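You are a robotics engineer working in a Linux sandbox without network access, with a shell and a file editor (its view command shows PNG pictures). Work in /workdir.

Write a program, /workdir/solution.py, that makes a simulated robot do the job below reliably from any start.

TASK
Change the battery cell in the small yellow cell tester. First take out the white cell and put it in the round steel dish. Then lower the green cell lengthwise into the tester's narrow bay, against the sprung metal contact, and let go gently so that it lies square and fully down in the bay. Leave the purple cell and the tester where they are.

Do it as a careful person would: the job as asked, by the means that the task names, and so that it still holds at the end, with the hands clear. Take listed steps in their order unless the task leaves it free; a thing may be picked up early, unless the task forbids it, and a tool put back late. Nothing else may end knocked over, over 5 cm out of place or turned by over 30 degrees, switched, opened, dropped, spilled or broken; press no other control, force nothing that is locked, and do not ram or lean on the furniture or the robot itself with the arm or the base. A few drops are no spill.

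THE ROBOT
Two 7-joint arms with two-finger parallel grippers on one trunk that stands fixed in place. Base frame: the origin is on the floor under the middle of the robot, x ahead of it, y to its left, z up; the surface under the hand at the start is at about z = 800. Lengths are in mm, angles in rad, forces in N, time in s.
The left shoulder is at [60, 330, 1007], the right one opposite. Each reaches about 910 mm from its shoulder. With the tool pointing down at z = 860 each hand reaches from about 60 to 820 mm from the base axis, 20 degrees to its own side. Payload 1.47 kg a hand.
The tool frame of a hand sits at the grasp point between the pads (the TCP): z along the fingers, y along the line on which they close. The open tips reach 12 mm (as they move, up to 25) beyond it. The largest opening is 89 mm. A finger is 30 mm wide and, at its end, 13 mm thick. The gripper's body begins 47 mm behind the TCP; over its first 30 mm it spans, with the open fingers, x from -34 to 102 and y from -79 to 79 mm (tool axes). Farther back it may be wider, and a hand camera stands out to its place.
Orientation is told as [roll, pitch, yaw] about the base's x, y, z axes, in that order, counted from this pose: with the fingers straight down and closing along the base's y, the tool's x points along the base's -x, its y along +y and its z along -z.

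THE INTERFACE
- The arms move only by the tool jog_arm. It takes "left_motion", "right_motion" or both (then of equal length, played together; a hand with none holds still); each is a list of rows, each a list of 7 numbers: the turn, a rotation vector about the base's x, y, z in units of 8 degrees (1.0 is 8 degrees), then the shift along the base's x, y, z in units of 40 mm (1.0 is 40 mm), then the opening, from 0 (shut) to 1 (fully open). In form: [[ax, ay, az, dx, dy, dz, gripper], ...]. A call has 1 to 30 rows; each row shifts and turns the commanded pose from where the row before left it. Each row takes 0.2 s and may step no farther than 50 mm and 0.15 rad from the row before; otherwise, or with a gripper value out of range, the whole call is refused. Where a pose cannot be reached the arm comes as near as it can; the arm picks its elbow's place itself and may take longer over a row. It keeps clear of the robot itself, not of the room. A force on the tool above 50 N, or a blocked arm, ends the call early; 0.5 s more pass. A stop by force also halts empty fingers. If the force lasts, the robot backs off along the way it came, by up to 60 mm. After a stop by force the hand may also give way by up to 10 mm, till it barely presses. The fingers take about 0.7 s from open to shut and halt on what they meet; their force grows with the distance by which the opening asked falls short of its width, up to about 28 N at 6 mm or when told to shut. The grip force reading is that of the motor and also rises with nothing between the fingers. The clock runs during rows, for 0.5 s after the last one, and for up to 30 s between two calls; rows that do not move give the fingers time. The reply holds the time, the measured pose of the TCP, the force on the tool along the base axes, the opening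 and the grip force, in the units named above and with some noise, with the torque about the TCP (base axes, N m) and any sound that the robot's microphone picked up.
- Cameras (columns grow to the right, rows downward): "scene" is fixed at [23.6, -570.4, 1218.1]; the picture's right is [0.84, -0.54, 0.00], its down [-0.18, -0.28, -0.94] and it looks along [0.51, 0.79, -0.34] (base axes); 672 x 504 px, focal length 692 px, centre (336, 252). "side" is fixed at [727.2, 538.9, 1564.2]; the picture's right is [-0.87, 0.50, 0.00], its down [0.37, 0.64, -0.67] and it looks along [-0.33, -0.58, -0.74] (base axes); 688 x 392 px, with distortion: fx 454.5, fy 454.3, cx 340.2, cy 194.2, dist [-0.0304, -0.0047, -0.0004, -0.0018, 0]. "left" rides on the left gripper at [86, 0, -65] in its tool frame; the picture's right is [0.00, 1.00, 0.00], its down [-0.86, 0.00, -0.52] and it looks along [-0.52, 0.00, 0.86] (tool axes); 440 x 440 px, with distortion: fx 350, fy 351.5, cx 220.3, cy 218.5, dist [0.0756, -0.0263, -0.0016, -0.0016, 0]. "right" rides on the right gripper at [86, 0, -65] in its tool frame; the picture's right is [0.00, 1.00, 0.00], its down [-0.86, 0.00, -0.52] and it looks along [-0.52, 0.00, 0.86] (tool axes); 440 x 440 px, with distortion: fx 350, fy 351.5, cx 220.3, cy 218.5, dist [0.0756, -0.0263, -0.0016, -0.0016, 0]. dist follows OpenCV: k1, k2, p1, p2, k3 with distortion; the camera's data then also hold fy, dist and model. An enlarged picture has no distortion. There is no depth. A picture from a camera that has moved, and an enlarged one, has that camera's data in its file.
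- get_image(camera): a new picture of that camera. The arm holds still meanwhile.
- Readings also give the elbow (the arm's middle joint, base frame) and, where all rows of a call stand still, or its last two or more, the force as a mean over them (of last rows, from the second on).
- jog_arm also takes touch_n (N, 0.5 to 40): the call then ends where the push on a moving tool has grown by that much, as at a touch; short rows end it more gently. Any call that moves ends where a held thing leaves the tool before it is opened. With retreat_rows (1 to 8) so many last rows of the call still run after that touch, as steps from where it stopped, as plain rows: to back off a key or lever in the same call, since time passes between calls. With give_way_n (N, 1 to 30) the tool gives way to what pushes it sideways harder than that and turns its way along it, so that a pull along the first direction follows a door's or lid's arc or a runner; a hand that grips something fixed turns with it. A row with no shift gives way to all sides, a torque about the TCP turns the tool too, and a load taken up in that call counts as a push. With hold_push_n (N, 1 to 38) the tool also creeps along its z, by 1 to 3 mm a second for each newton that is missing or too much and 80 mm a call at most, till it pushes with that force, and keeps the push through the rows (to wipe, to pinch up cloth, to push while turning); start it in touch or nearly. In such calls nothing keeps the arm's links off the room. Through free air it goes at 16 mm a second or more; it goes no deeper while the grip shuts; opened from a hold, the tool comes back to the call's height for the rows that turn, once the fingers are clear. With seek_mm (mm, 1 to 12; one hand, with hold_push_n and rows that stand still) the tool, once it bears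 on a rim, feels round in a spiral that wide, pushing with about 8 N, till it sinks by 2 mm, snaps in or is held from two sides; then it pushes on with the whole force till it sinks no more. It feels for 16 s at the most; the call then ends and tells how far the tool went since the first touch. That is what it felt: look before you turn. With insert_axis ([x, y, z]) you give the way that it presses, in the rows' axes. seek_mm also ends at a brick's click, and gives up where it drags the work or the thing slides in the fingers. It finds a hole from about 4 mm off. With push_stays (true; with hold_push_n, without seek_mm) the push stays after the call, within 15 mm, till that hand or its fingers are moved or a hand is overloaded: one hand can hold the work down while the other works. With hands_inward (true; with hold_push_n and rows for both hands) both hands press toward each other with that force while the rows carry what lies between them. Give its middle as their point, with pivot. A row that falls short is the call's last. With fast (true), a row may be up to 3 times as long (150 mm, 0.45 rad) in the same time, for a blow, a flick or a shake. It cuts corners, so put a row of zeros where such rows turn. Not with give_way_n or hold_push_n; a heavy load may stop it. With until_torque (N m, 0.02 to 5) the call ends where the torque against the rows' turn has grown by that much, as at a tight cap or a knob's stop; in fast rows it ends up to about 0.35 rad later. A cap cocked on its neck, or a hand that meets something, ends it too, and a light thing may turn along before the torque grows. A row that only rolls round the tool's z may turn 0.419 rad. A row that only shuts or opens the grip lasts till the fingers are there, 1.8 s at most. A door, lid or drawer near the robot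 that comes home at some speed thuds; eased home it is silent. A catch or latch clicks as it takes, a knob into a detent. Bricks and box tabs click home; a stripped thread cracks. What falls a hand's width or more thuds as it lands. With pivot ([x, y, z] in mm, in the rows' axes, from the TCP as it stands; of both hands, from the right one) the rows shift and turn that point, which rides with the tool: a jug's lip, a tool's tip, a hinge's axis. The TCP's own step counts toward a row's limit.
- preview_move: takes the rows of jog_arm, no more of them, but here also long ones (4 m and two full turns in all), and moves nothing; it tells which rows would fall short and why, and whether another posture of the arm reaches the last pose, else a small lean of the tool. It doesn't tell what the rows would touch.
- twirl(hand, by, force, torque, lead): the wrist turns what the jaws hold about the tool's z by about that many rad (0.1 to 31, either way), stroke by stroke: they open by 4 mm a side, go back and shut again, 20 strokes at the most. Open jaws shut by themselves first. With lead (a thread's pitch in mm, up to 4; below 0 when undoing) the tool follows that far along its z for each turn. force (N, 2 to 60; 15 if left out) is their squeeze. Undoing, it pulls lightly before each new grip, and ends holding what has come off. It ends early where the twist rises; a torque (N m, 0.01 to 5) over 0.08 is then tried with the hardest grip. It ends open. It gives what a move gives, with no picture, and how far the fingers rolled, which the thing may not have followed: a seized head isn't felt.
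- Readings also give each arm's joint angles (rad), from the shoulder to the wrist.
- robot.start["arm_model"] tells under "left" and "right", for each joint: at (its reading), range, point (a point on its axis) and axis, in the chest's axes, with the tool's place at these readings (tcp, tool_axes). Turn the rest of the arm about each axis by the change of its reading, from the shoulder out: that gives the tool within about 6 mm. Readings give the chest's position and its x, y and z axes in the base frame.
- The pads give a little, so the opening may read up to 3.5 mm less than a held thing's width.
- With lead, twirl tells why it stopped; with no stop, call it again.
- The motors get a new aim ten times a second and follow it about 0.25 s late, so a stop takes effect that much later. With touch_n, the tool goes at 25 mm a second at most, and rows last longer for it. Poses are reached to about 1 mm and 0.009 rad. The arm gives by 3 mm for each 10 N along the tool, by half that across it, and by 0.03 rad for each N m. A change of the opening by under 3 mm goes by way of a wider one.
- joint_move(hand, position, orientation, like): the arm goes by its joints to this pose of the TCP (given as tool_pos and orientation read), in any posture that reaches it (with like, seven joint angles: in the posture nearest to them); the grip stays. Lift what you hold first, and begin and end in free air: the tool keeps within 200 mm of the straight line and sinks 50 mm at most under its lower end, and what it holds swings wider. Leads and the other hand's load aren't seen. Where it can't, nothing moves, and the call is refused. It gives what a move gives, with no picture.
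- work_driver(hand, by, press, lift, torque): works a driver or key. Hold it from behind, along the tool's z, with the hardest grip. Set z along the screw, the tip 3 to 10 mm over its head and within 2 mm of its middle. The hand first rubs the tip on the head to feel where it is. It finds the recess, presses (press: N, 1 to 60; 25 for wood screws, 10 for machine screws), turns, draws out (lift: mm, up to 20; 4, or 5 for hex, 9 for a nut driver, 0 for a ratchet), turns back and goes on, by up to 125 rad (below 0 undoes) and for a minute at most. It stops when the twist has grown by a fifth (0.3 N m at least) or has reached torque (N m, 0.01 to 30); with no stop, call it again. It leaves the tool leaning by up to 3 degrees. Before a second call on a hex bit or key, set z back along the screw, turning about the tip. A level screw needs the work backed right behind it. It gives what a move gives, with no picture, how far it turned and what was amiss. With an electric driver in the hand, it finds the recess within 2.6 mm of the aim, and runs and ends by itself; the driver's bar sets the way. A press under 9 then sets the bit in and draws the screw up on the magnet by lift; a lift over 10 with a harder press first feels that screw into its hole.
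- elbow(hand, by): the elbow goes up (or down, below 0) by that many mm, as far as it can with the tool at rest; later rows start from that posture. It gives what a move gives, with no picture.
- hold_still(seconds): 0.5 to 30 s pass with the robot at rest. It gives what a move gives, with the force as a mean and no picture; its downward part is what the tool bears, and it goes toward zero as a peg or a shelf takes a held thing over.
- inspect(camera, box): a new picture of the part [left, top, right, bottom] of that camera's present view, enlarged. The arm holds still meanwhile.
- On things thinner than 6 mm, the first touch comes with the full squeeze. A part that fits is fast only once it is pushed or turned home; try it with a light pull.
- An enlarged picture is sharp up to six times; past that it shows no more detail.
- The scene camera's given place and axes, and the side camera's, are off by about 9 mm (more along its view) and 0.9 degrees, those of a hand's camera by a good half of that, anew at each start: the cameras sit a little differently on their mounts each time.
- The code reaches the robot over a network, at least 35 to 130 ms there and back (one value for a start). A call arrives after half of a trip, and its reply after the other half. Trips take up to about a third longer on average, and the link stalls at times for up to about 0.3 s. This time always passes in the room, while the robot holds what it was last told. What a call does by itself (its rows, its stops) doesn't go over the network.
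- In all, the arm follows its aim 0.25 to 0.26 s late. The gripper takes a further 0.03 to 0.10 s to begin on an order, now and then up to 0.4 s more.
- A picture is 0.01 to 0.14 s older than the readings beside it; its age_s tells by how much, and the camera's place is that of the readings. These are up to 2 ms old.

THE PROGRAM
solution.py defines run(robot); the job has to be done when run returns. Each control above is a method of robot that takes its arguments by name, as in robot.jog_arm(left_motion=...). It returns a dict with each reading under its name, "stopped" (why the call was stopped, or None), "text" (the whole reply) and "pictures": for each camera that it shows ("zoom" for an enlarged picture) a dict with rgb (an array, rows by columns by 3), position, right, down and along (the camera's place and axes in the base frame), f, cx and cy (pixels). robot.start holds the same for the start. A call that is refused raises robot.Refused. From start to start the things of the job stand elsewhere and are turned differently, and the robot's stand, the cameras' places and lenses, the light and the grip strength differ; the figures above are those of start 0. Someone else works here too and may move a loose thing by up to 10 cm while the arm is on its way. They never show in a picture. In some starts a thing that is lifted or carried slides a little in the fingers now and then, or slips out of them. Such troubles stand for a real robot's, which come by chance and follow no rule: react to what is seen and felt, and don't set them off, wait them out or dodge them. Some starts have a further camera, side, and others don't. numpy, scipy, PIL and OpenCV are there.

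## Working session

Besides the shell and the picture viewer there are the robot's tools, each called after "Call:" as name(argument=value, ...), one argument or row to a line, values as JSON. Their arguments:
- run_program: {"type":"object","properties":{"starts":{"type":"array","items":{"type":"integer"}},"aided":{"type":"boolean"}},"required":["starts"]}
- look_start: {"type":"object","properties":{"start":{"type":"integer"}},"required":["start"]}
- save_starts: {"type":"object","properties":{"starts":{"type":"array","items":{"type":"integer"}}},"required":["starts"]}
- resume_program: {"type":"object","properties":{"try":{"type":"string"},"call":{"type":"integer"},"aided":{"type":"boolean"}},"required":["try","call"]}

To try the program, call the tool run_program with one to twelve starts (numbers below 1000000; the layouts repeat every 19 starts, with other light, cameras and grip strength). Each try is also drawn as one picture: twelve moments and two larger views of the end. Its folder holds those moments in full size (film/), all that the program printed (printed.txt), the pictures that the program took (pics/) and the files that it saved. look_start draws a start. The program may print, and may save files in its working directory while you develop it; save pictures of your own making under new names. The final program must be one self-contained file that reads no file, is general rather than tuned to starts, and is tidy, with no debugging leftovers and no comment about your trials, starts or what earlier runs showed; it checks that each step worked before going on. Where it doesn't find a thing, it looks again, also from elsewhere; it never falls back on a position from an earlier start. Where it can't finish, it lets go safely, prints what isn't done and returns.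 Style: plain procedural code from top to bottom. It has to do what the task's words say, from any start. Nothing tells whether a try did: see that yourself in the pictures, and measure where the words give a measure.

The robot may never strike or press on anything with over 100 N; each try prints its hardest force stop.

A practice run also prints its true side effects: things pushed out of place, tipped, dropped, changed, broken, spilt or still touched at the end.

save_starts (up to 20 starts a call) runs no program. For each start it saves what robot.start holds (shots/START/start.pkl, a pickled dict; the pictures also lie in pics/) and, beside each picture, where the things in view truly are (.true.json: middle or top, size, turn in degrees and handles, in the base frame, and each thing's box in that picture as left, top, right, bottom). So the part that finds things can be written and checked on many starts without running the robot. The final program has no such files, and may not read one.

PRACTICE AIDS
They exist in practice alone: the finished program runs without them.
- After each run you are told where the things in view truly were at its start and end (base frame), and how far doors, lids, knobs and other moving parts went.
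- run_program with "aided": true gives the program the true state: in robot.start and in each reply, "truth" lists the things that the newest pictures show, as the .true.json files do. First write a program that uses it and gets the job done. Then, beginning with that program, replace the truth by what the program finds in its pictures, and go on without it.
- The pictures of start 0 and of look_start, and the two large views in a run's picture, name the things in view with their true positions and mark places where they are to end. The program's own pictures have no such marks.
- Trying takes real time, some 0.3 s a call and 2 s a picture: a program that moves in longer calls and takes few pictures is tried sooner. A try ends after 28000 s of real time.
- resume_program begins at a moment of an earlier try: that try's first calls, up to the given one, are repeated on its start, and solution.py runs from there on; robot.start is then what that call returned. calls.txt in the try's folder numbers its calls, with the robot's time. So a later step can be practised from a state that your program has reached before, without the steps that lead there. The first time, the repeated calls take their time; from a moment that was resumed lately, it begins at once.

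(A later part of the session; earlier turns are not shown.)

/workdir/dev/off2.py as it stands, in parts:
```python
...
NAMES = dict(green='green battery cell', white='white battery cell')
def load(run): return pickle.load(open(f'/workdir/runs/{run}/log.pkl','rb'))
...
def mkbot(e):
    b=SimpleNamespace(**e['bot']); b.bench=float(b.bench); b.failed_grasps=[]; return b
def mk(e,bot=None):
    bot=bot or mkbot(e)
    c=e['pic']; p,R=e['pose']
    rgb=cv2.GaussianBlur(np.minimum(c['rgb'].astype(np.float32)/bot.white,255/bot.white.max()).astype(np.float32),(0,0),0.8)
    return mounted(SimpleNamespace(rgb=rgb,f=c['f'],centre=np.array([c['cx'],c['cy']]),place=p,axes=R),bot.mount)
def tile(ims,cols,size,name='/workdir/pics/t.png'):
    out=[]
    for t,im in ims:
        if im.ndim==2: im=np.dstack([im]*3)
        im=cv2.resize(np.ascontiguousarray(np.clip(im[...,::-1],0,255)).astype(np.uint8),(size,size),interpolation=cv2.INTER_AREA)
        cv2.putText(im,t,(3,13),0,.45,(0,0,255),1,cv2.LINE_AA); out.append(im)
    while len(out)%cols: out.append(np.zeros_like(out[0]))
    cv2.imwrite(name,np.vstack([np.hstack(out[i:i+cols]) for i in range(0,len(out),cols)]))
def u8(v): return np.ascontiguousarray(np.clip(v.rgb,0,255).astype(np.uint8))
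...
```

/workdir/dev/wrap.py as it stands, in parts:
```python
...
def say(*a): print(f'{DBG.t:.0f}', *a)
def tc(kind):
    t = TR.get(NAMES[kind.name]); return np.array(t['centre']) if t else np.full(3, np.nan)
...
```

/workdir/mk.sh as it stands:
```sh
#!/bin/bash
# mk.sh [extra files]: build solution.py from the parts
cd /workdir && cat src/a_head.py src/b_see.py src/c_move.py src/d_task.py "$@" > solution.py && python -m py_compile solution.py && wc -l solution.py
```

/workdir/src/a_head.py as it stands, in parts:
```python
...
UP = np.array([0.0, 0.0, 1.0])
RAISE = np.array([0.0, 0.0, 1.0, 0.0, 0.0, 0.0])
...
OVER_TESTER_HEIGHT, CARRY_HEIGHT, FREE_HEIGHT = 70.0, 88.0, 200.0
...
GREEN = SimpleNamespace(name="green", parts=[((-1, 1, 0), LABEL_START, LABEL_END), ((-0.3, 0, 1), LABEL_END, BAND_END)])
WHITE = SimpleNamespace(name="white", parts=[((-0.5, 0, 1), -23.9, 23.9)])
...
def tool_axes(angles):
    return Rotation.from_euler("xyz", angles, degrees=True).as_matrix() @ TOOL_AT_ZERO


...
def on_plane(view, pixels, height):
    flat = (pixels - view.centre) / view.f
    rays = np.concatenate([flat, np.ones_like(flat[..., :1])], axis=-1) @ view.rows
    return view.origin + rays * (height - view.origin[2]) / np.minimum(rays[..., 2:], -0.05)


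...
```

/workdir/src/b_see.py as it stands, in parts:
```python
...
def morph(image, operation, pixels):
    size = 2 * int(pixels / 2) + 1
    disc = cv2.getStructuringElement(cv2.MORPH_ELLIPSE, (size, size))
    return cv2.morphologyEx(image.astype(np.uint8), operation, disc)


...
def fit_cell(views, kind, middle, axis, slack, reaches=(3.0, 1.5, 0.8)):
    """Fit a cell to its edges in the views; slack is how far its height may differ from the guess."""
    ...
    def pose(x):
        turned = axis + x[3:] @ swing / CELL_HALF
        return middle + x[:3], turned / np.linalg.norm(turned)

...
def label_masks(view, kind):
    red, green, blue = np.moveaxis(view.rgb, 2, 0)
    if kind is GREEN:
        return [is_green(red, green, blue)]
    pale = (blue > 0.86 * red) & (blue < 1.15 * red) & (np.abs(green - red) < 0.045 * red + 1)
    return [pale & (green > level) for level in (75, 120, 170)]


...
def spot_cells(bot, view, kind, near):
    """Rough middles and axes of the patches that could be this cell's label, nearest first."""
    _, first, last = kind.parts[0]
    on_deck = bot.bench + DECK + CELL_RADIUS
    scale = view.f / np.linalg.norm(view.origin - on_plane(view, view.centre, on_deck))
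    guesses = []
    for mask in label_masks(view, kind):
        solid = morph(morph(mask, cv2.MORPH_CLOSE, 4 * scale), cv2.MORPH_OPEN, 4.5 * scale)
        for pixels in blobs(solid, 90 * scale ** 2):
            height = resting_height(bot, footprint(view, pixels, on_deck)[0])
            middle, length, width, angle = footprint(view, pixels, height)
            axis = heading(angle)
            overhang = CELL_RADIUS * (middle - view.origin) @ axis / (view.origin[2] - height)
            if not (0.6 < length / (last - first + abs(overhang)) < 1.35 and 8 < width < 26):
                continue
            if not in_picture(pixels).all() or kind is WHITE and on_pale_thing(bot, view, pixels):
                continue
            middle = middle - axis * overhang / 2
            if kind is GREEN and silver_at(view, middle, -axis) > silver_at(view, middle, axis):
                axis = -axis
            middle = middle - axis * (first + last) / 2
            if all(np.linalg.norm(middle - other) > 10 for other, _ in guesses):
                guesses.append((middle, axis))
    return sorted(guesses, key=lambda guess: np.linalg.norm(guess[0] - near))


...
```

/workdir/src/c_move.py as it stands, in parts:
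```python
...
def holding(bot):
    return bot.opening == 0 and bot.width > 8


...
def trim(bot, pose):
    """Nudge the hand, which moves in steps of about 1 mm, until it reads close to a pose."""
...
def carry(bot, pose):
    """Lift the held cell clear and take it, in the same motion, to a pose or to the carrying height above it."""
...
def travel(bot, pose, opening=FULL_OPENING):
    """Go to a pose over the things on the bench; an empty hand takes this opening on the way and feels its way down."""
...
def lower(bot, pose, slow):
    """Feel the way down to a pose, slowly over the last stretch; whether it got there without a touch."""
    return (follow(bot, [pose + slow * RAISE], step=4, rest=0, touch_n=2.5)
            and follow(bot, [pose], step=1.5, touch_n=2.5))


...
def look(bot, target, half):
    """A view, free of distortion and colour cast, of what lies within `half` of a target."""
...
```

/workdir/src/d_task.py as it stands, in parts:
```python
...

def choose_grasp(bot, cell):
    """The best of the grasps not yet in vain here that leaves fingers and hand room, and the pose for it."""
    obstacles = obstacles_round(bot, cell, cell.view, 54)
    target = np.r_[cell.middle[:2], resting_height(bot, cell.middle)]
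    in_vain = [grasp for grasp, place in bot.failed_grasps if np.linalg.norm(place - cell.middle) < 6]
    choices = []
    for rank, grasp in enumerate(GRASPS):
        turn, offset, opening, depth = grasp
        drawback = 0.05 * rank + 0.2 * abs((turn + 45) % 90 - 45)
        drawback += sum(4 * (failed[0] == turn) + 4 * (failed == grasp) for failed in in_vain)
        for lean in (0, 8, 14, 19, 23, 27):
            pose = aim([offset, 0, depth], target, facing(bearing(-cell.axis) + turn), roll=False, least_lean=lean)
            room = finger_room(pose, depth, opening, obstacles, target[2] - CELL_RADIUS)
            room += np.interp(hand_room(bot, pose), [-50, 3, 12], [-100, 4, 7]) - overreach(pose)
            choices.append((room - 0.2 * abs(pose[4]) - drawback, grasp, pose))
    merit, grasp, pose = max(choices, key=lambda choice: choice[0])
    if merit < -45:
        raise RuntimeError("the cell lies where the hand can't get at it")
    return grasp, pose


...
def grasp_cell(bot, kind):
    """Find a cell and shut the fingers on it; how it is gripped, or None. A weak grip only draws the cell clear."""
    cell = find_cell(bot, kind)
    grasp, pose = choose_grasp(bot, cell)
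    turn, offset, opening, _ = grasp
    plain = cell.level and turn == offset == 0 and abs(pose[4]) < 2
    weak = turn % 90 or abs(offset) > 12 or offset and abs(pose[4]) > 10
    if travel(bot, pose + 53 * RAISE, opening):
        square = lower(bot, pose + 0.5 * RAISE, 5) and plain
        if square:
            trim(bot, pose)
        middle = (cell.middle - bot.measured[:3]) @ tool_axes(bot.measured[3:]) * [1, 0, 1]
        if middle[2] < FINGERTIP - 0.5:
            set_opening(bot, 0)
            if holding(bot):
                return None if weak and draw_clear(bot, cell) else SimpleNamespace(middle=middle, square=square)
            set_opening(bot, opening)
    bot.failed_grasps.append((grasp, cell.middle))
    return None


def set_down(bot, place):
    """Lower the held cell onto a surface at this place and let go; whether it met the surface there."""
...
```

```bash
cd /workdir && cat > dev/t23.py <<'E'
exec(open('/workdir/dev/off2.py').read())
L=load(sys.argv[1]); ims=[]
for i in map(int,sys.argv[2:]):
    e=L[i]; bot=mkbot(e); v=mk(e,bot)
    print(i,e['tag'],[(m.round(),a.round(2)) for m,a in spot_cells(bot,v,WHITE,e['target'])],e['truth'].get(NAMES['white'],{}).get('centre'))
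    ims.append((f'{i}',u8(v)))
    scale = v.f / np.linalg.norm(v.origin - on_plane(v, v.centre, 823))
    ms=label_masks(v,WHITE)
    ims.append(('raw',np.dstack(ms)*255.))
    ims.append(('solid',np.dstack([morph(morph(m, cv2.MORPH_CLOSE, 4 * scale), cv2.MORPH_OPEN, 4.5 * scale) for m in ms])*255.))
tile(ims,6,260)
E
python dev/t23.py 027_start0 60 61 62 65 68 85
```

```text
60 find_cell [(array([815., 139., 807.]), array([0.07, 1.  , 0.  ])), (array([923., 109., 807.]), array([-0.01,  1.  ,  0.  ]))] [815.0, 140.0, 807.0]
61 examine [(array([815., 139., 807.]), array([0.07, 1.  , 0.  ])), (array([974., 104., 807.]), array([0.01, 1.  , 0.  ])), (array([1197.,  144.,  807.]), array([0.07, 1.  , 0.  ]))] [815.0, 140.0, 807.0]
62 look_closely [] [815.0, 140.0, 807.0]
65 look_closely [] [815.0, 140.0, 807.0]
68 look_closely [] [815.0, 140.0, 807.0]
85 look_closely [] [815.0, 140.0, 807.0]
```

View /workdir/pics/t.png

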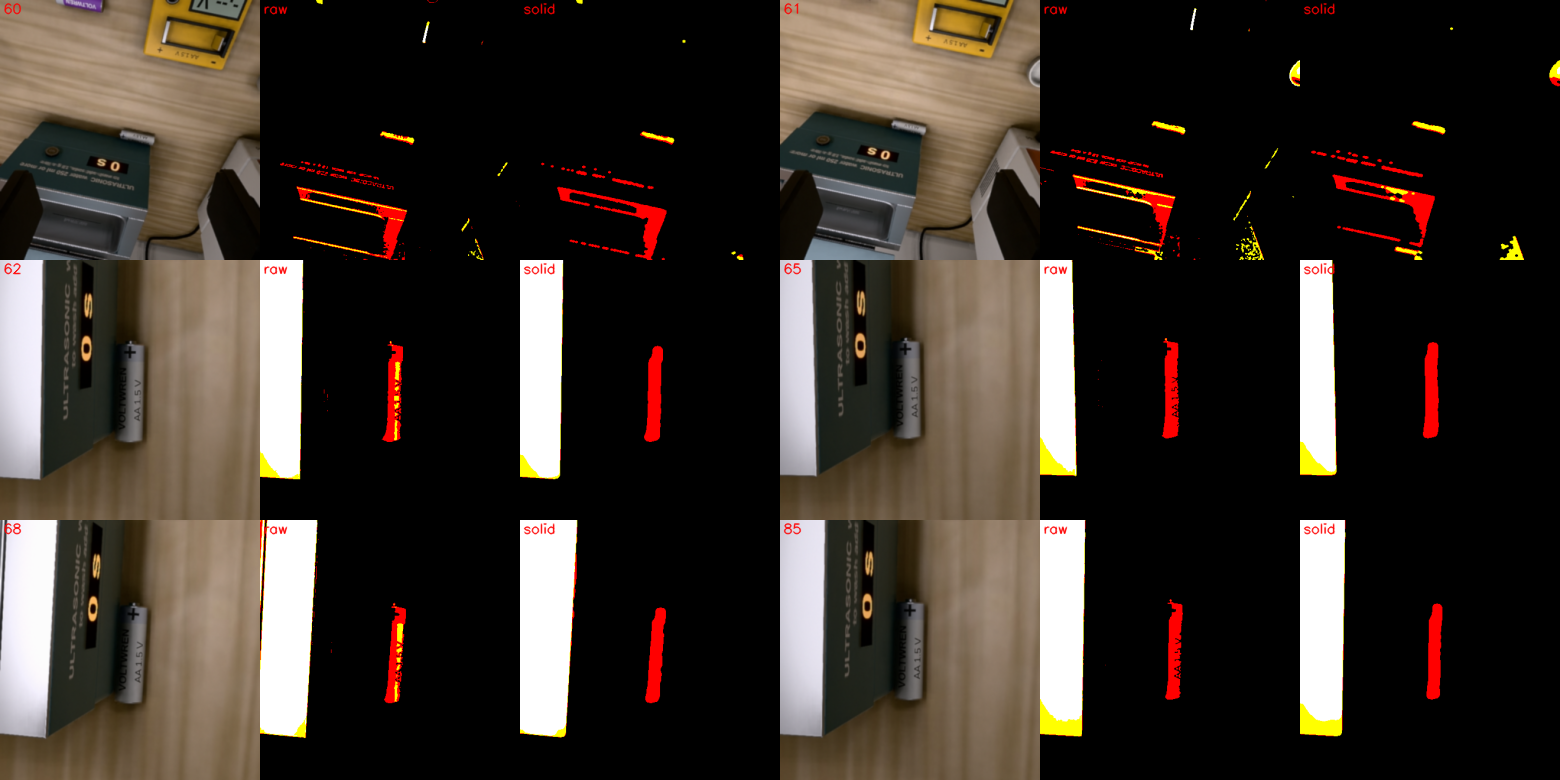

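```bash
cd /workdir && python - <<'E'
p='src/b_see.py'; s=open(p).read()
s=s.replace("for level in (75, 120, 170)]","for level in (75, 120, 170, 45)]").replace("and 8 < width < 26","and 6 < width < 26")
open(p,'w').write(s)
p='src/a_head.py'; s=open(p).read()
open(p,'w').write(s)
p='src/d_task.py'; s=open(p).read()
s=s.replace('''def choose_grasp(bot, cell):''','''def is_awkward(grasp):
    """Whether a grasp is askew or holds only one end of the cell."""
    return grasp[0] % 90 != 0 or abs(grasp[1]) > 12


def choose_grasp(bot, cell):''')
s=s.replace('''        drawback = 0.05 * rank + 0.2 * abs((turn + 45) % 90 - 45)
        drawback += sum(4 * (failed[0] == turn) + 4 * (failed == grasp) for failed in in_vain)
''','''        drawback = 0.05 * rank + 4 * (is_awkward(grasp) + sum((old[0] == turn) + (old == grasp) for old in in_vain))
''')
a=s.index('    plain = cell.level and'); b=s.index('        middle = (cell.middle - bot.measured')
s=s[:a]+'''    lean = abs(pose[4])
    weak = is_awkward(grasp) or offset != 0 and lean > 10
    if travel(bot, pose - np.r_[53 * tool_axes(pose[3:])[:, 2], 0, 0, 0], opening):
        free = lower(bot, pose + 0.5 * RAISE, 5)
        if free and lean < 10:
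            trim(bot, pose)
        square = free and cell.level and turn == offset == 0 and lean < 2
'''+s[b:]
open(p,'w').write(s)
E
cat >> dev/t23.py <<'E'
for i in map(int,sys.argv[2:]):
    e=L[i]; bot=mkbot(e); v=mk(e,bot)
    if e['tag']=='look_closely':
        c=fit_cell([v],WHITE,*spot_cells(bot,v,WHITE,e['target'])[0],0.02); print(c.middle,c.axis,c.match)
E
python dev/t23.py 027_start0 62 65 68 85; python dev/t15.py '027*' | grep -v '(0, 0, 30'; sed -n '/^def grasp_cell/,/^def set_down/p' src/d_task.py
```

```text
62 look_closely [(array([813., 141., 807.]), array([0.05, 1.  , 0.  ]))] [815.0, 140.0, 807.0]
65 look_closely [(array([812., 141., 807.]), array([0.05, 1.  , 0.  ]))] [815.0, 140.0, 807.0]
68 look_closely [(array([812., 141., 807.]), array([0.04, 1.  , 0.  ]))] [815.0, 140.0, 807.0]
85 look_closely [(array([812., 141., 807.]), array([0.02, 1.  , 0.  ]))] [815.0, 140.0, 807.0]
027_start0 18 white [ 97. -11.] -90.0 (0, 12, 22, 23.0) [ 0.  3. 90.] hand 13 finger 3.0 3.0 run [-65.  65.]
027_start0 22 white [ 95. -63.] -90.0 (270, -6, 60, 20.0) [ 0. -3.  0.] hand 23 finger 3.0 3.0 run [-29.  33.]
027_start0 32 white [137.  -9.] -90.0 (270, 6, 60, 20.0) [  0. -26.   0.] hand 3 finger 3.0 3.0 run [-50.  13.]
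027_start0 36 white [ 87. -10.] -90.0 (0, 12, 22, 23.0) [ 0.  2. 90.] hand 13 finger 3.0 3.0 run [-65.  59.]
027_start0 44 white [ 87. -75.] -91.0 (270, -6, 60, 20.0) [ 0. -2. -1.] hand 29 finger 3.0 3.0 run [-26.  37.]
027_start0 49 white [146. -48.] -107.0 (270, -6, 60, 20.0) [  0. -27. 343.] hand -4 finger -9.4 -16.2 run [-53.   7.]
027_start1 23 white [150. -46.] -96.0 (270, -6, 60, 20.0) [  0. -27.  -6.] hand -3 finger -3.5 -10.3 run [-57.   7.]
027_start1 31 white [ 95. -40.] -96.0 (270, -6, 60, 20.0) [ 0. -9. -6.] hand 33 finger 3.0 3.0 run [-29.   7.]
027_start1 36 white [115.  17.] -70.0 (90, 6, 60, 20.0) [  0.  13. 200.] hand 19 finger 3.0 2.9 run [-7. 34.]
027_start1 43 white [158.   0.] 44.0 (90, 0, 60, 20.0) [  0. -31. 314.] hand 10 finger -3.5 -7.3 run [-65.   7.]
027_start1 59 [893. 231. 807.] the cell lies where the hand can't get at it
027_start3 18 white [45. 29.] 90.0 (90, 11, 60, 20.0) [ 0.  0. -0.] hand 49 finger 3.0 3.0 run [-7. 60.]
027_start3 23 [915. 250. 807.] the cell lies where the hand can't get at it
def grasp_cell(bot, kind):
    """Find a cell and shut the fingers on it; how it is gripped, or None. A weak grip only draws the cell clear."""
    cell = find_cell(bot, kind)
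    grasp, pose = choose_grasp(bot, cell)
    turn, offset, opening, _ = grasp
    lean = abs(pose[4])
    weak = is_awkward(grasp) or offset != 0 and lean > 10
    if travel(bot, pose - np.r_[53 * tool_axes(pose[3:])[:, 2], 0, 0, 0], opening):
        free = lower(bot, pose + 0.5 * RAISE, 5)
        if free and lean < 10:
            trim(bot, pose)
        square = free and cell.level and turn == offset == 0 and lean < 2
        middle = (cell.middle - bot.measured[:3]) @ tool_axes(bot.measured[3:]) * [1, 0, 1]
        if middle[2] < FINGERTIP - 0.5:
            set_opening(bot, 0)
            if holding(bot):
                return None if weak and draw_clear(bot, cell) else SimpleNamespace(middle=middle, square=square)
            set_opening(bot, opening)
    bot.failed_grasps.append((grasp, cell.middle))
    return None


def set_down(bot, place):Traceback (most recent call last):
  File "/workdir/dev/t23.py", line 11, in <module>
    tile(ims,6,260)
    ~~~~^^^^^^^^^^^
  File "<string>", line 21, in tile
    return _nx.concatenate(arrs, 1, dtype=dtype, casting=casting)
           ~~~~~~~~~~~~~~~^^^^^^^^^^^^^^^^^^^^^^^^^^^^^^^^^^^^^^^
ValueError: all the input array dimensions except for the concatenation axis must match exactly, but along dimension 2, the array at index 0 has size 3 and the array at index 1 has size 4
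```

```bash
cd /workdir && sed -i 's/np.dstack(ms)\*255./np.dstack(ms[:3])*255./; s/ for m in ms\])/ for m in ms[:3]])/' dev/t23.py && python dev/t23.py 027_start0 62 65 68 85 | tail -4; ./mk.sh dev/wrap.py && python dev/mock.py | tail -3
```

```text
[815.23 140.17 807.12] [ 0.01  1.   -0.  ] 0.6086956521739131
[815.05 140.5  807.12] [ 0.01  1.   -0.  ] 0.6304347826086957
[815.09 140.78 807.12] [ 0.01  1.   -0.  ] 0.6630434782608695
[815.04 140.54 807.12] [ 0.01  1.   -0.  ] 0.6086956521739131
1054 solution.py
Not done: put the white cell in the dish; seat the green cell in the tester's bay (the tester wasn't found).
40 end 14
```

Call:
run_program(
  starts=[114,116,9,36,37,38,39,40],
  aided=true,
)

```text
start 114: the program ran to its end; ended at 275 s after 134 calls; force stops 0; side effects: none; picture: runs/028_start114/film.png
truly, at the start (base frame, mm): white battery cell middle [689.0, 171.0, 823.0], turned -90.0 degrees; dish top [360.0, -51.0, 814.0], turned 128.0 degrees; green battery cell middle [570.0, 121.0, 807.0], turned -24.0 degrees; tester bay top [669.0, 171.0, 816.0], turned -90.0 degrees; steel parts dish middle [360.0, -51.0, 821.0], turned 128.0 degrees; kitchen scale tare button middle [514.0, 385.0, 819.0], slid to -0.0 (shut 0.0, open 2.0); grey resin ball cup middle [620.0, 270.0, 806.0], turned -90.0 degrees; cell tester key middle [638.0, 142.0, 818.0], slid to -0.0 (shut 0.0, open 2.0); sprung contact middle [669.0, 195.0, 824.0], slid to -0.0 (shut 0.0, open 5.0); cell tester middle [660.0, 170.0, 814.0], turned -90.0 degrees; kitchen scale middle [600.0, 440.0, 809.0], turned -90.0 degrees; white resin ball cup middle [700.0, 280.0, 806.0], turned -90.0 degrees; lab beaker middle [710.0, -95.0, 847.0], turned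 -90.0 degrees; purple battery cell middle [659.0, 50.0, 807.0], turned -90.0 degrees
truly, at the end (base frame, mm): white battery cell middle [357.0, -51.0, 821.0], turned -90.0 degrees; dish top [360.0, -51.0, 814.0], turned 128.0 degrees; green battery cell middle [668.0, 170.0, 823.0], turned -90.0 degrees; tester bay top [669.0, 171.0, 816.0], turned -90.0 degrees; steel parts dish middle [360.0, -51.0, 821.0], turned 128.0 degrees; cell tester key middle [638.0, 142.0, 818.0], slid to -0.0 (shut 0.0, open 2.0); purple battery cell middle [659.0, 50.0, 807.0], turned -90.0 degrees; cell tester middle [660.0, 170.0, 814.0], turned -90.0 degrees; sprung contact middle [669.0, 198.0, 824.0], slid to 2.4 (shut 0.0, open 5.0); lab beaker middle [710.0, -95.0, 847.0], turned -90.0 degrees; grey resin ball cup middle [620.0, 270.0, 806.0], turned -90.0 degrees; ultrasonic bath start key middle [818.0, 40.0, 867.0], slid to -0.0 (shut 0.0, open 2.0); white resin ball cup middle [700.0, 280.0, 806.0], turned -90.0 degrees; kitchen scale tare button middle [514.0, 385.0, 819.0], slid to -0.0 (shut 0.0, open 2.0)
truly, parts that move: kitchen scale tare button slides from 0 (shut) to 2 (open) mm: -0 at the start, -0 to -0 on the way, -0 at the end; cell tester key slides from 0 (shut) to 2 (open) mm: -0 at the start, -0 to -0 on the way, -0 at the end; sprung contact slides from 0 (shut) to 5 (open) mm: -0 at the start, -0 to 2.5 on the way, 2.4 at the end; ultrasonic bath start key slides from 0 (shut) to 2 (open) mm: -0 at the start, -0 to -0 on the way, -0 at the end; curing time dial turns from 0 (shut) to 180 (open) degrees: 0 at the start, 0 to 0 on the way, 0 at the end; curing box start key slides from 0 (shut) to 2 (open) mm: -0 at the start, -0 to -0 on the way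, -0 at the end; curing box lid turns from 0 (shut) to 100 (open) degrees: -0 at the start, -0 to -0 on the way, -0 at the end; ultrasonic bath lid turns from 0 (shut) to 105 (open) degrees: 105 at the start, 105 to 105 on the way, 105 at the end
72 cal [669.2, 144.3, 816.2, 0.1] 10
117 stop move_white_to_dish/carry/glide short [200.1 132.7 -11.3] w 0.2 SLIP
127 dish empty
137 dish empty
154 exam 21 white [547.5  97.9 807.2] None
163 exam 23 white [610.1 276.9 807.2] None
244 inhand [ 0.6  0.  23.1] true [-0.1  0.1 23.5] ref [-0.3 -0.3]
270 seat [[-0.9, 0.5, -0.2], [-0.9, 0.5, 0.2]] [-1.1  0.6 -0.2] [669.1 144.2 816.2   0.1]
Done: the white cell is in the dish and the green cell is seated in the bay.
275 end 39

start 116: the program ran to its end; ended at 211 s after 101 calls; force stops 0; side effects: none; picture: runs/028_start116/film.png
truly, at the start (base frame, mm): white battery cell middle [739.0, 222.0, 823.0], turned -90.0 degrees; dish top [408.0, 56.0, 814.0], turned -56.0 degrees; green battery cell middle [627.0, 162.0, 807.0], turned 16.0 degrees; tester bay top [719.0, 222.0, 816.0], turned -90.0 degrees; steel parts dish middle [408.0, 56.0, 821.0], turned -56.0 degrees; kitchen scale tare button middle [564.0, 435.0, 819.0], slid to -0.0 (shut 0.0, open 2.0); grey resin ball cup middle [670.0, 320.0, 806.0], turned -90.0 degrees; cell tester key middle [688.0, 192.0, 818.0], slid to -0.0 (shut 0.0, open 2.0)
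truly, at the end (base frame, mm): white battery cell middle [409.0, 56.0, 821.0], turned -90.0 degrees; dish top [408.0, 56.0, 814.0], turned -55.0 degrees; green battery cell middle [719.0, 221.0, 823.0], turned -90.0 degrees; tester bay top [719.0, 223.0, 816.0], turned -90.0 degrees; steel parts dish middle [408.0, 56.0, 821.0], turned -55.0 degrees; purple battery cell middle [709.0, 100.0, 807.0], turned -90.0 degrees; cell tester key middle [688.0, 193.0, 818.0], slid to -0.0 (shut 0.0, open 2.0); lab beaker middle [760.0, -45.0, 847.0], turned -90.0 degrees; cell tester middle [710.0, 221.0, 814.0], turned -90.0 degrees; sprung contact middle [719.0, 249.0, 824.0], slid to 2.4 (shut 0.0, open 5.0); grey resin ball cup middle [670.0, 320.0, 806.0], turned -90.0 degrees; ultrasonic bath start key middle [868.0, 90.0, 867.0], slid to -0.0 (shut 0.0, open 2.0)
truly, parts that move: kitchen scale tare button slides from 0 (shut) to 2 (open) mm: -0 at the start, -0 to -0 on the way, -0 at the end; cell tester key slides from 0 (shut) to 2 (open) mm: -0 at the start, -0 to -0 on the way, -0 at the end; sprung contact slides from 0 (shut) to 5 (open) mm: -0 at the start, -0 to 2.5 on the way, 2.4 at the end; ultrasonic bath start key slides from 0 (shut) to 2 (open) mm: -0 at the start, -0 to -0 on the way, -0 at the end; curing time dial turns from 0 (shut) to 180 (open) degrees: 0 at the start, 0 to 0 on the way, 0 at the end; curing box start key slides from 0 (shut) to 2 (open) mm: -0 at the start, -0 to -0 on the way, -0 at the end; ultrasonic bath lid turns from 0 (shut) to 105 (open) degrees: 105 at the start, 105 to 105 on the way, 105 at the end
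75 cal [719.1, 194.3, 815.9, -0.1] 10
180 inhand [-0.3  0.  23. ] true [ 0.6  0.6 22.8] ref [0.1 0.2]
206 seat [[-0.3, 0.0, 0.3], [-0.2, 0.0, 0.2]] [-0.2 -0.2  0.1] [719.2 196.  815.9   0.1]
Done: the white cell is in the dish and the green cell is seated in the bay.
211 end 28

start 9: the program ran to its end; ended at 405 s after 189 calls; force stops 0; side effects: none; picture: runs/028_start9/film.png
truly, at the start (base frame, mm): white battery cell middle [689.0, 121.0, 823.0], turned -90.0 degrees; dish top [439.0, -63.0, 814.0], turned -162.0 degrees; green battery cell middle [581.0, 37.0, 807.0], turned 152.0 degrees; tester bay top [669.0, 121.0, 816.0], turned -90.0 degrees; kitchen scale tare button middle [514.0, 335.0, 819.0], slid to -0.0 (shut 0.0, open 2.0); kitchen scale middle [600.0, 390.0, 809.0], turned -90.0 degrees; steel parts dish middle [439.0, -63.0, 821.0], turned -162.0 degrees; grey resin ball cup middle [620.0, 220.0, 806.0], turned -90.0 degrees; sprung contact middle [669.0, 145.0, 824.0], slid to -0.0 (shut 0.0, open 5.0); white resin ball cup middle [700.0, 230.0, 806.0], turned -90.0 degrees; cell tester key middle [638.0, 92.0, 818.0], slid to -0.0 (shut 0.0, open 2.0); cell tester middle [660.0, 120.0, 814.0], turned -90.0 degrees; curing time dial middle [772.0, 265.0, 826.0], turned to 0.0 degrees (shut 0.0, open 180.0); curing box start key middle [778.0, 320.0, 825.0], slid to -0.0 (shut 0.0, open 2.0); curing box lid middle [863.0, 320.0, 975.0], turned to -0.0 degrees (shut 0.0, open 100.0); gamepad back shell middle [525.0, 637.0, 821.0], turned -90.0 degrees
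truly, at the end (base frame, mm): white battery cell middle [440.0, -76.0, 821.0], turned -90.0 degrees; dish top [439.0, -63.0, 814.0], turned -162.0 degrees; green battery cell middle [669.0, 120.0, 823.0], turned -90.0 degrees; tester bay top [670.0, 122.0, 816.0], turned -90.0 degrees; steel parts dish middle [439.0, -63.0, 821.0], turned -162.0 degrees; cell tester key middle [639.0, 92.0, 818.0], slid to -0.0 (shut 0.0, open 2.0); purple battery cell middle [659.0, 0.0, 807.0], turned -90.0 degrees; cell tester middle [661.0, 120.0, 814.0], turned -90.0 degrees; sprung contact middle [670.0, 148.0, 824.0], slid to 2.4 (shut 0.0, open 5.0); grey resin ball cup middle [620.0, 220.0, 806.0], turned -90.0 degrees; lab beaker middle [710.0, -145.0, 847.0], turned -90.0 degrees; kitchen scale tare button middle [514.0, 335.0, 819.0], slid to -0.0 (shut 0.0, open 2.0); white resin ball cup middle [700.0, 230.0, 806.0], turned -90.0 degrees; curing time dial middle [772.0, 265.0, 826.0], turned to 0.0 degrees (shut 0.0, open 180.0)
truly, parts that move: kitchen scale tare button slides from 0 (shut) to 2 (open) mm: -0 at the start, -0 to -0 on the way, -0 at the end; sprung contact slides from 0 (shut) to 5 (open) mm: -0 at the start, -0 to 2.5 on the way, 2.4 at the end; cell tester key slides from 0 (shut) to 2 (open) mm: -0 at the start, -0 to -0 on the way, -0 at the end; curing time dial turns from 0 (shut) to 180 (open) degrees: 0 at the start, 0 to 0 on the way, 0 at the end; curing box start key slides from 0 (shut) to 2 (open) mm: -0 at the start, -0 to -0 on the way, -0 at the end; curing box lid turns from 0 (shut) to 100 (open) degrees: -0 at the start, -0 to -0 on the way, -0 at the end; ultrasonic bath start key slides from 0 (shut) to 2 (open) mm: -0 at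 the start, -0 to -0 on the way, -0 at the end
74 cal [669.1, 94.3, 816.3, -0.0] 10
121 stop move_white_to_dish/carry/glide short [115.9  85.4  -9.1] w 0.0 SLIP
130 dish empty
140 dish empty
160 grasp (0, 12, 22, 23.0) [593.8  74.3 830.3   0.    0.   93.3]
173 grip ('[12.   0.  23.4]', False) 14.2
175 stop move_white_to_dish/carry/glide short [112.4  99.5  -2.3] w 0.0 SLIP
184 dish empty
195 dish empty
215 grasp (0, 12, 22, 23.0) [594.8  74.1 830.3   0.    0.   93.1]
225 grip ('[12.2 -0.  22.7]', False) 14.0
285 stop lower_into_bay/carry/glide short [-77.9 -89.3  -3.8] w 0.2 SLIP
334 stop lower_into_bay/carry/glide short [-37.4 -43.5  -1.1] w 0.0 SLIP
373 inhand [-0.3  0.  23.8] true [ 0.7 -0.  23.8] ref [0.2 0.1]
399 seat [[-0.8, 0.1, 0.2], [-0.8, 0.1, -0.1]] [-0.9 -0.1 -0.3] [669.9  94.9 816.3   0. ]
Done: the white cell is in the dish and the green cell is seated in the bay.
404 end 50

start 36: the program ran to its end; ended at 376 s after 185 calls; force stops 0; side effects: none; picture: runs/028_start36/film.png
truly, at the start (base frame, mm): white battery cell middle [689.0, 171.0, 823.0], turned -90.0 degrees; dish top [493.0, -61.0, 814.0], turned -17.0 degrees; green battery cell middle [473.0, 68.0, 807.0], turned 32.0 degrees; tester bay top [669.0, 171.0, 816.0], turned -90.0 degrees; kitchen scale tare button middle [514.0, 385.0, 819.0], slid to -0.0 (shut 0.0, open 2.0); steel parts dish middle [493.0, -61.0, 821.0], turned -17.0 degrees; grey resin ball cup middle [620.0, 270.0, 806.0], turned -90.0 degrees; cell tester key middle [638.0, 142.0, 818.0], slid to -0.0 (shut 0.0, open 2.0); sprung contact middle [669.0, 195.0, 824.0], slid to -0.0 (shut 0.0, open 5.0); kitchen scale middle [600.0, 440.0, 809.0], turned -90.0 degrees; cell tester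 middle [660.0, 170.0, 814.0], turned -90.0 degrees; white resin ball cup middle [700.0, 280.0, 806.0], turned -90.0 degrees; purple battery cell middle [659.0, 50.0, 807.0], turned -90.0 degrees; lab beaker middle [710.0, -95.0, 847.0], turned -90.0 degrees; curing time dial middle [772.0, 315.0, 826.0], turned to 0.0 degrees (shut 0.0, open 180.0)
truly, at the end (base frame, mm): white battery cell middle [495.0, -62.0, 821.0], turned -90.0 degrees; dish top [493.0, -61.0, 814.0], turned -17.0 degrees; green battery cell middle [668.0, 170.0, 823.0], turned -90.0 degrees; tester bay top [668.0, 172.0, 816.0], turned -90.0 degrees; steel parts dish middle [493.0, -61.0, 821.0], turned -17.0 degrees; cell tester key middle [637.0, 142.0, 818.0], slid to -0.0 (shut 0.0, open 2.0); purple battery cell middle [659.0, 50.0, 807.0], turned -90.0 degrees; cell tester middle [659.0, 170.0, 814.0], turned -90.0 degrees; sprung contact middle [668.0, 198.0, 824.0], slid to 2.4 (shut 0.0, open 5.0); lab beaker middle [710.0, -95.0, 847.0], turned -90.0 degrees; grey resin ball cup middle [620.0, 270.0, 806.0], turned -90.0 degrees; ultrasonic bath start key middle [818.0, 40.0, 867.0], slid to -0.0 (shut 0.0, open 2.0); white resin ball cup middle [700.0, 280.0, 806.0], turned -90.0 degrees; kitchen scale tare button middle [514.0, 385.0, 819.0], slid to -0.0 (shut 0.0, open 2.0)
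truly, parts that move: kitchen scale tare button slides from 0 (shut) to 2 (open) mm: -0 at the start, -0 to -0 on the way, -0 at the end; cell tester key slides from 0 (shut) to 2 (open) mm: -0 at the start, -0 to -0 on the way, -0 at the end; sprung contact slides from 0 (shut) to 5 (open) mm: -0 at the start, -0 to 2.5 on the way, 2.4 at the end; curing time dial turns from 0 (shut) to 180 (open) degrees: 0 at the start, 0 to 0 on the way, 0 at the end; ultrasonic bath start key slides from 0 (shut) to 2 (open) mm: -0 at the start, -0 to -0 on the way, -0 at the end; curing box start key slides from 0 (shut) to 2 (open) mm: -0 at the start, -0 to -0 on the way, -0 at the end; ultrasonic bath lid turns from 0 (shut) to 105 (open) degrees: 105 at the start, 105 to 105 on the way, 105 at the end
74 cal [669.4, 144.2, 815.9, 0.1] 10
123 stop move_white_to_dish/carry/glide short [ 89.4 106.6 -10. ] w 0.0 SLIP
132 dish empty
142 dish empty
172 grip None 30.0
254 stop lower_into_bay/carry/glide short [-155.2  -95.5   -3. ] w 0.0 SLIP
301 stop lower_into_bay/carry/glide short [-119.3  -74.    -2.7] w 0.0 SLIP
345 inhand [ 0.1  0.  22.4] true [ 0.2 -0.7 22.1] ref [-0.   0.1]
371 seat [[-0.4, 0.1, -0.1], [-0.3, 0.1, -0.2]] [-0.7  0.1  0.1] [668.7 144.7 815.9   0.1]
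Done: the white cell is in the dish and the green cell is seated in the bay.
376 end 48

start 37: the program ran to its end; ended at 248 s after 115 calls; force stops 0; side effects: none; picture: runs/028_start37/film.png
truly, at the start (base frame, mm): white battery cell middle [739.0, 221.0, 823.0], turned -90.0 degrees; dish top [377.0, 60.0, 814.0], turned -14.0 degrees; green battery cell middle [642.0, 116.0, 807.0], turned -24.0 degrees; tester bay top [719.0, 221.0, 816.0], turned -90.0 degrees; steel parts dish middle [377.0, 60.0, 821.0], turned -14.0 degrees; kitchen scale tare button middle [564.0, 435.0, 819.0], slid to -0.0 (shut 0.0, open 2.0); kitchen scale middle [650.0, 490.0, 809.0], turned -90.0 degrees; lab beaker middle [760.0, -45.0, 847.0], turned -90.0 degrees; grey resin ball cup middle [670.0, 320.0, 806.0], turned -90.0 degrees; purple battery cell middle [709.0, 100.0, 807.0], turned -90.0 degrees; cell tester key middle [688.0, 192.0, 818.0], slid to -0.0 (shut 0.0, open 2.0); sprung contact middle [719.0, 245.0, 824.0], slid to -0.0 (shut 0.0, open 5.0); white resin ball cup middle [750.0, 330.0, 806.0], turned -90.0 degrees; right rear paddle middle [575.0, 696.0, 830.0], slid to -0.0 (shut 0.0, open 1.0); cell tester middle [710.0, 220.0, 814.0], turned -90.0 degrees
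truly, at the end (base frame, mm): white battery cell middle [376.0, 60.0, 821.0], turned -90.0 degrees; dish top [377.0, 60.0, 814.0], turned -14.0 degrees; green battery cell middle [719.0, 220.0, 823.0], turned -90.0 degrees; tester bay top [720.0, 221.0, 816.0], turned -90.0 degrees; steel parts dish middle [377.0, 60.0, 821.0], turned -14.0 degrees; purple battery cell middle [709.0, 100.0, 807.0], turned -90.0 degrees; cell tester key middle [689.0, 192.0, 818.0], slid to -0.0 (shut 0.0, open 2.0); lab beaker middle [760.0, -45.0, 847.0], turned -90.0 degrees; cell tester middle [711.0, 220.0, 814.0], turned -90.0 degrees; sprung contact middle [720.0, 248.0, 824.0], slid to 2.4 (shut 0.0, open 5.0); grey resin ball cup middle [670.0, 320.0, 806.0], turned -90.0 degrees; ultrasonic bath start key middle [868.0, 90.0, 867.0], slid to -0.0 (shut 0.0, open 2.0)
truly, parts that move: kitchen scale tare button slides from 0 (shut) to 2 (open) mm: -0 at the start, -0 to -0 on the way, -0 at the end; cell tester key slides from 0 (shut) to 2 (open) mm: -0 at the start, -0 to -0 on the way, -0 at the end; sprung contact slides from 0 (shut) to 5 (open) mm: -0 at the start, -0 to 2.5 on the way, 2.4 at the end; right rear paddle slides from 0 (shut) to 1 (open) mm: -0 at the start, -0 to -0 on the way, -0 at the end; ultrasonic bath start key slides from 0 (shut) to 2 (open) mm: -0 at the start, -0 to -0 on the way, -0 at the end; curing time dial turns from 0 (shut) to 180 (open) degrees: 0 at the start, 0 to 0 on the way, 0 at the end; curing box start key slides from 0 (shut) to 2 (open) mm: -0 at the start, -0 to -0 on the way, -0 at the end
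77 cal [719.3, 194.3, 815.8, -0.0] 10
178 inhand [ 0.1  0.  23.5] true [ 0.1 -0.1 22.9] ref [-0.3 -0.4]
204 seat [[-1.6, 0.1, 0.7], [-1.5, 0.1, 0.2]] [-1.7  0.4  0.1] [720.6 194.4 815.8  -0.1]
227 pressed
242 seat [[-1.6, 0.4, 0.2], [-1.6, 0.4, 0.2]] [-1.5  0.5  0.1] [720.5 194.3 815.8  -0.1]
Done: the white cell is in the dish and the green cell is seated in the bay.
248 end 31

start 38: the program ran to its end; ended at 209 s after 102 calls; force stops 0; side effects: none; picture: runs/028_start38/film.png
truly, at the start (base frame, mm): white battery cell middle [689.0, 171.0, 823.0], turned -90.0 degrees; dish top [360.0, -51.0, 814.0], turned 128.0 degrees; green battery cell middle [570.0, 121.0, 807.0], turned -24.0 degrees; tester bay top [669.0, 171.0, 816.0], turned -90.0 degrees; steel parts dish middle [360.0, -51.0, 821.0], turned 128.0 degrees; kitchen scale tare button middle [514.0, 385.0, 819.0], slid to -0.0 (shut 0.0, open 2.0); grey resin ball cup middle [620.0, 270.0, 806.0], turned -90.0 degrees; lab beaker middle [710.0, -95.0, 847.0], turned -90.0 degrees; kitchen scale middle [600.0, 440.0, 809.0], turned -90.0 degrees; purple battery cell middle [659.0, 50.0, 807.0], turned -90.0 degrees; cell tester key middle [638.0, 142.0, 818.0], slid to -0.0 (shut 0.0, open 2.0); sprung contact middle [669.0, 195.0, 824.0], slid to -0.0 (shut 0.0, open 5.0); cell tester middle [660.0, 170.0, 814.0], turned -90.0 degrees; white resin ball cup middle [700.0, 280.0, 806.0], turned -90.0 degrees
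truly, at the end (base frame, mm): white battery cell middle [361.0, -51.0, 821.0], turned -90.0 degrees; dish top [360.0, -51.0, 814.0], turned 128.0 degrees; green battery cell middle [669.0, 170.0, 823.0], turned -90.0 degrees; tester bay top [670.0, 171.0, 816.0], turned -90.0 degrees; steel parts dish middle [360.0, -51.0, 821.0], turned 128.0 degrees; cell tester key middle [639.0, 142.0, 818.0], slid to -0.0 (shut 0.0, open 2.0); purple battery cell middle [659.0, 50.0, 807.0], turned -90.0 degrees; cell tester middle [661.0, 170.0, 814.0], turned -90.0 degrees; sprung contact middle [670.0, 198.0, 824.0], slid to 2.3 (shut 0.0, open 5.0); lab beaker middle [710.0, -95.0, 847.0], turned -90.0 degrees; grey resin ball cup middle [620.0, 270.0, 806.0], turned -90.0 degrees; ultrasonic bath start key middle [818.0, 40.0, 867.0], slid to -0.0 (shut 0.0, open 2.0); white resin ball cup middle [700.0, 280.0, 806.0], turned -90.0 degrees; kitchen scale tare button middle [514.0, 385.0, 819.0], slid to -0.0 (shut 0.0, open 2.0)
truly, parts that move: kitchen scale tare button slides from 0 (shut) to 2 (open) mm: -0 at the start, -0 to -0 on the way, -0 at the end; cell tester key slides from 0 (shut) to 2 (open) mm: -0 at the start, -0 to -0 on the way, -0 at the end; sprung contact slides from 0 (shut) to 5 (open) mm: -0 at the start, -0 to 2.5 on the way, 2.3 at the end; ultrasonic bath start key slides from 0 (shut) to 2 (open) mm: -0 at the start, -0 to -0 on the way, -0 at the end; curing time dial turns from 0 (shut) to 180 (open) degrees: 0 at the start, 0 to 0 on the way, 0 at the end; curing box start key slides from 0 (shut) to 2 (open) mm: -0 at the start, -0 to -0 on the way, -0 at the end; curing box lid turns from 0 (shut) to 100 (open) degrees: -0 at the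 start, -0 to -0 on the way, -0 at the end
74 cal [669.2, 144.2, 816.0, 0.0] 10
178 inhand [ 0.2  0.  23.4] true [ 0.1 -0.4 23.1] ref [-0.4 -0.4]
203 seat [[-0.2, 0.4, 0.2], [-0.2, 0.4, 0.2]] [-0.8  0.5 -0.1] [669.8 144.3 816.    0.1]
Done: the white cell is in the dish and the green cell is seated in the bay.
208 end 28

start 39: the program ran to its end; ended at 269 s after 126 calls; force stops 0; side effects: none; picture: runs/028_start39/film.png
truly, at the start (base frame, mm): white battery cell middle [739.0, 221.0, 823.0], turned -90.0 degrees; dish top [507.0, -52.0, 814.0], turned -111.0 degrees; green battery cell middle [627.0, 165.0, 807.0], turned 17.0 degrees; tester bay top [719.0, 221.0, 816.0], turned -90.0 degrees; steel parts dish middle [507.0, -52.0, 821.0], turned -111.0 degrees; kitchen scale tare button middle [564.0, 435.0, 819.0], slid to -0.0 (shut 0.0, open 2.0); grey resin ball cup middle [670.0, 320.0, 806.0], turned -90.0 degrees; cell tester key middle [688.0, 192.0, 818.0], slid to -0.0 (shut 0.0, open 2.0); sprung contact middle [719.0, 245.0, 824.0], slid to -0.0 (shut 0.0, open 5.0); cell tester middle [710.0, 220.0, 814.0], turned -90.0 degrees; lab beaker middle [760.0, -45.0, 847.0], turned -90.0 degrees; purple battery cell middle [709.0, 100.0, 807.0], turned -90.0 degrees
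truly, at the end (base frame, mm): white battery cell middle [506.0, -52.0, 821.0], turned -90.0 degrees; dish top [507.0, -52.0, 814.0], turned -111.0 degrees; green battery cell middle [720.0, 221.0, 823.0], turned -90.0 degrees; tester bay top [719.0, 222.0, 816.0], turned -90.0 degrees; steel parts dish middle [507.0, -52.0, 821.0], turned -111.0 degrees; purple battery cell middle [709.0, 100.0, 807.0], turned -90.0 degrees; cell tester key middle [688.0, 193.0, 818.0], slid to -0.0 (shut 0.0, open 2.0); lab beaker middle [760.0, -45.0, 847.0], turned -90.0 degrees; cell tester middle [710.0, 221.0, 814.0], turned -90.0 degrees; sprung contact middle [719.0, 249.0, 824.0], slid to 2.4 (shut 0.0, open 5.0); grey resin ball cup middle [670.0, 320.0, 806.0], turned -90.0 degrees; ultrasonic bath start key middle [868.0, 90.0, 867.0], slid to -0.0 (shut 0.0, open 2.0)
truly, parts that move: kitchen scale tare button slides from 0 (shut) to 2 (open) mm: -0 at the start, -0 to -0 on the way, -0 at the end; cell tester key slides from 0 (shut) to 2 (open) mm: -0 at the start, -0 to -0 on the way, -0 at the end; sprung contact slides from 0 (shut) to 5 (open) mm: -0 at the start, -0 to 2.5 on the way, 2.4 at the end; ultrasonic bath start key slides from 0 (shut) to 2 (open) mm: -0 at the start, -0 to -0 on the way, -0 at the end; curing time dial turns from 0 (shut) to 180 (open) degrees: 0 at the start, 0 to 0 on the way, 0 at the end; curing box start key slides from 0 (shut) to 2 (open) mm: -0 at the start, -0 to -0 on the way, -0 at the end; curing box lid turns from 0 (shut) to 100 (open) degrees: -0 at the start, -0 to -0 on the way, -0 at the end; ultrasonic bath lid turns from 0 (shut) to 105 (open) degrees: 105 at the start, 105 to 105 on the way, 105 at the end
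74 cal [719.3, 194.4, 816.1, 0.0] 10
161 grasp (270, 11, 60, 20.0) [620.9 118.3 827.1   0.    0.   99.9]
183 grip ('[11.1 -0.  19.8]', False) 50.0
195 aside [551. 125.]
237 inhand [ 0.1  0.  22.9] true [-0.6  0.2 23. ] ref [-1.1 -1.1]
263 seat [[0.2, 0.3, 0.1], [0.3, 0.3, -0.3]] [ 0.7  0.3 -0.1] [719.3 195.5 816.1  -0.1]
Done: the white cell is in the dish and the green cell is seated in the bay.
268 end 32

start 40: the program ran to its end; ended at 256 s after 118 calls; force stops 0; side effects: none; picture: runs/028_start40/film.png
truly, at the start (base frame, mm): white battery cell middle [739.0, 222.0, 823.0], turned -90.0 degrees; dish top [408.0, 56.0, 814.0], turned -56.0 degrees; green battery cell middle [627.0, 162.0, 807.0], turned 16.0 degrees; tester bay top [719.0, 222.0, 816.0], turned -90.0 degrees; steel parts dish middle [408.0, 56.0, 821.0], turned -56.0 degrees; kitchen scale tare button middle [564.0, 435.0, 819.0], slid to -0.0 (shut 0.0, open 2.0); purple battery cell middle [709.0, 100.0, 807.0], turned -90.0 degrees; lab beaker middle [760.0, -45.0, 847.0], turned -90.0 degrees; grey resin ball cup middle [670.0, 320.0, 806.0], turned -90.0 degrees
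truly, at the end (base frame, mm): white battery cell middle [409.0, 55.0, 821.0], turned -90.0 degrees; dish top [408.0, 56.0, 814.0], turned -55.0 degrees; green battery cell middle [718.0, 220.0, 823.0], turned -90.0 degrees; tester bay top [719.0, 221.0, 816.0], turned -90.0 degrees; steel parts dish middle [408.0, 56.0, 821.0], turned -55.0 degrees; purple battery cell middle [709.0, 100.0, 807.0], turned -90.0 degrees; cell tester key middle [688.0, 192.0, 818.0], slid to -0.0 (shut 0.0, open 2.0); lab beaker middle [760.0, -45.0, 847.0], turned -90.0 degrees; cell tester middle [710.0, 220.0, 814.0], turned -90.0 degrees; sprung contact middle [719.0, 247.0, 824.0], slid to 2.4 (shut 0.0, open 5.0); grey resin ball cup middle [670.0, 320.0, 806.0], turned -90.0 degrees; ultrasonic bath start key middle [868.0, 90.0, 867.0], slid to -0.0 (shut 0.0, open 2.0)
truly, parts that move: kitchen scale tare button slides from 0 (shut) to 2 (open) mm: -0 at the start, -0 to -0 on the way, -0 at the end; cell tester key slides from 0 (shut) to 2 (open) mm: -0 at the start, -0 to -0 on the way, -0 at the end; sprung contact slides from 0 (shut) to 5 (open) mm: -0 at the start, -0 to 2.5 on the way, 2.4 at the end; ultrasonic bath start key slides from 0 (shut) to 2 (open) mm: -0 at the start, -0 to -0 on the way, -0 at the end; curing time dial turns from 0 (shut) to 180 (open) degrees: 0 at the start, 0 to 0 on the way, 0 at the end; curing box start key slides from 0 (shut) to 2 (open) mm: -0 at the start, -0 to -0 on the way, -0 at the end; curing box lid turns from 0 (shut) to 100 (open) degrees: -0 at the start, -0 to -0 on the way, -0 at the end
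75 cal [719.2, 194.4, 816.0, -0.0] 10
185 inhand [-0.6  0.  23.3] true [-0.4 -0.1 23.2] ref [ 0.2 -0.1]
211 seat [[-1.4, 0.2, 0.8], [-1.2, 0.2, 0.3]] [-1.5  0.5 -0. ] [719.4 194.3 816.   -0.3]
235 pressed
250 seat [[-1.2, 0.1, 0.6], [-1.1, 0.1, 0.1]] [-1.6  0.6 -0. ] [719.4 194.2 816.   -0.3]
Done: the white cell is in the dish and the green cell is seated in the bay.
256 end 31
```

```bash
cd /workdir && cat > dev/exp_deep.py <<'E'

def move_white_to_dish(bot):
    global GRASPS
    base = list(GRASPS)
    for depth in (19.0, 19.0, 19.0, 23.0, 19.0, 23.0):
        GRASPS = [(t, o, w, depth if w < 40 else d) for t, o, w, d in base]
        grip = grasp_cell(bot, GREEN)
        if not grip: continue
        def rel():
            look(bot, bot.measured[:3] - 20 * UP, 60)
            return (tc(GREEN) - bot.measured[:3]) @ tool_axes(bot.measured[3:])
        out = [rel()]
        for x, y in ((500, 200), (560, 80), (470, 130)):
            carry(bot, np.r_[x, y, bot.bench + CARRY_HEIGHT, bot.pose[3:]])
            if not holding(bot): break
            out.append(rel())
        say('DEPTH', depth, 'held' if holding(bot) else 'DROPPED', [o.round(1).tolist() for o in out])
        if holding(bot): set_down(bot, np.array([500, 150, bot.bench]))
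        bot.last_place['green'] = bot.measured[:3]
    raise RuntimeError('test ends here')
E
./mk.sh dev/wrap.py dev/exp_deep.py
```

```text
1074 solution.py
```

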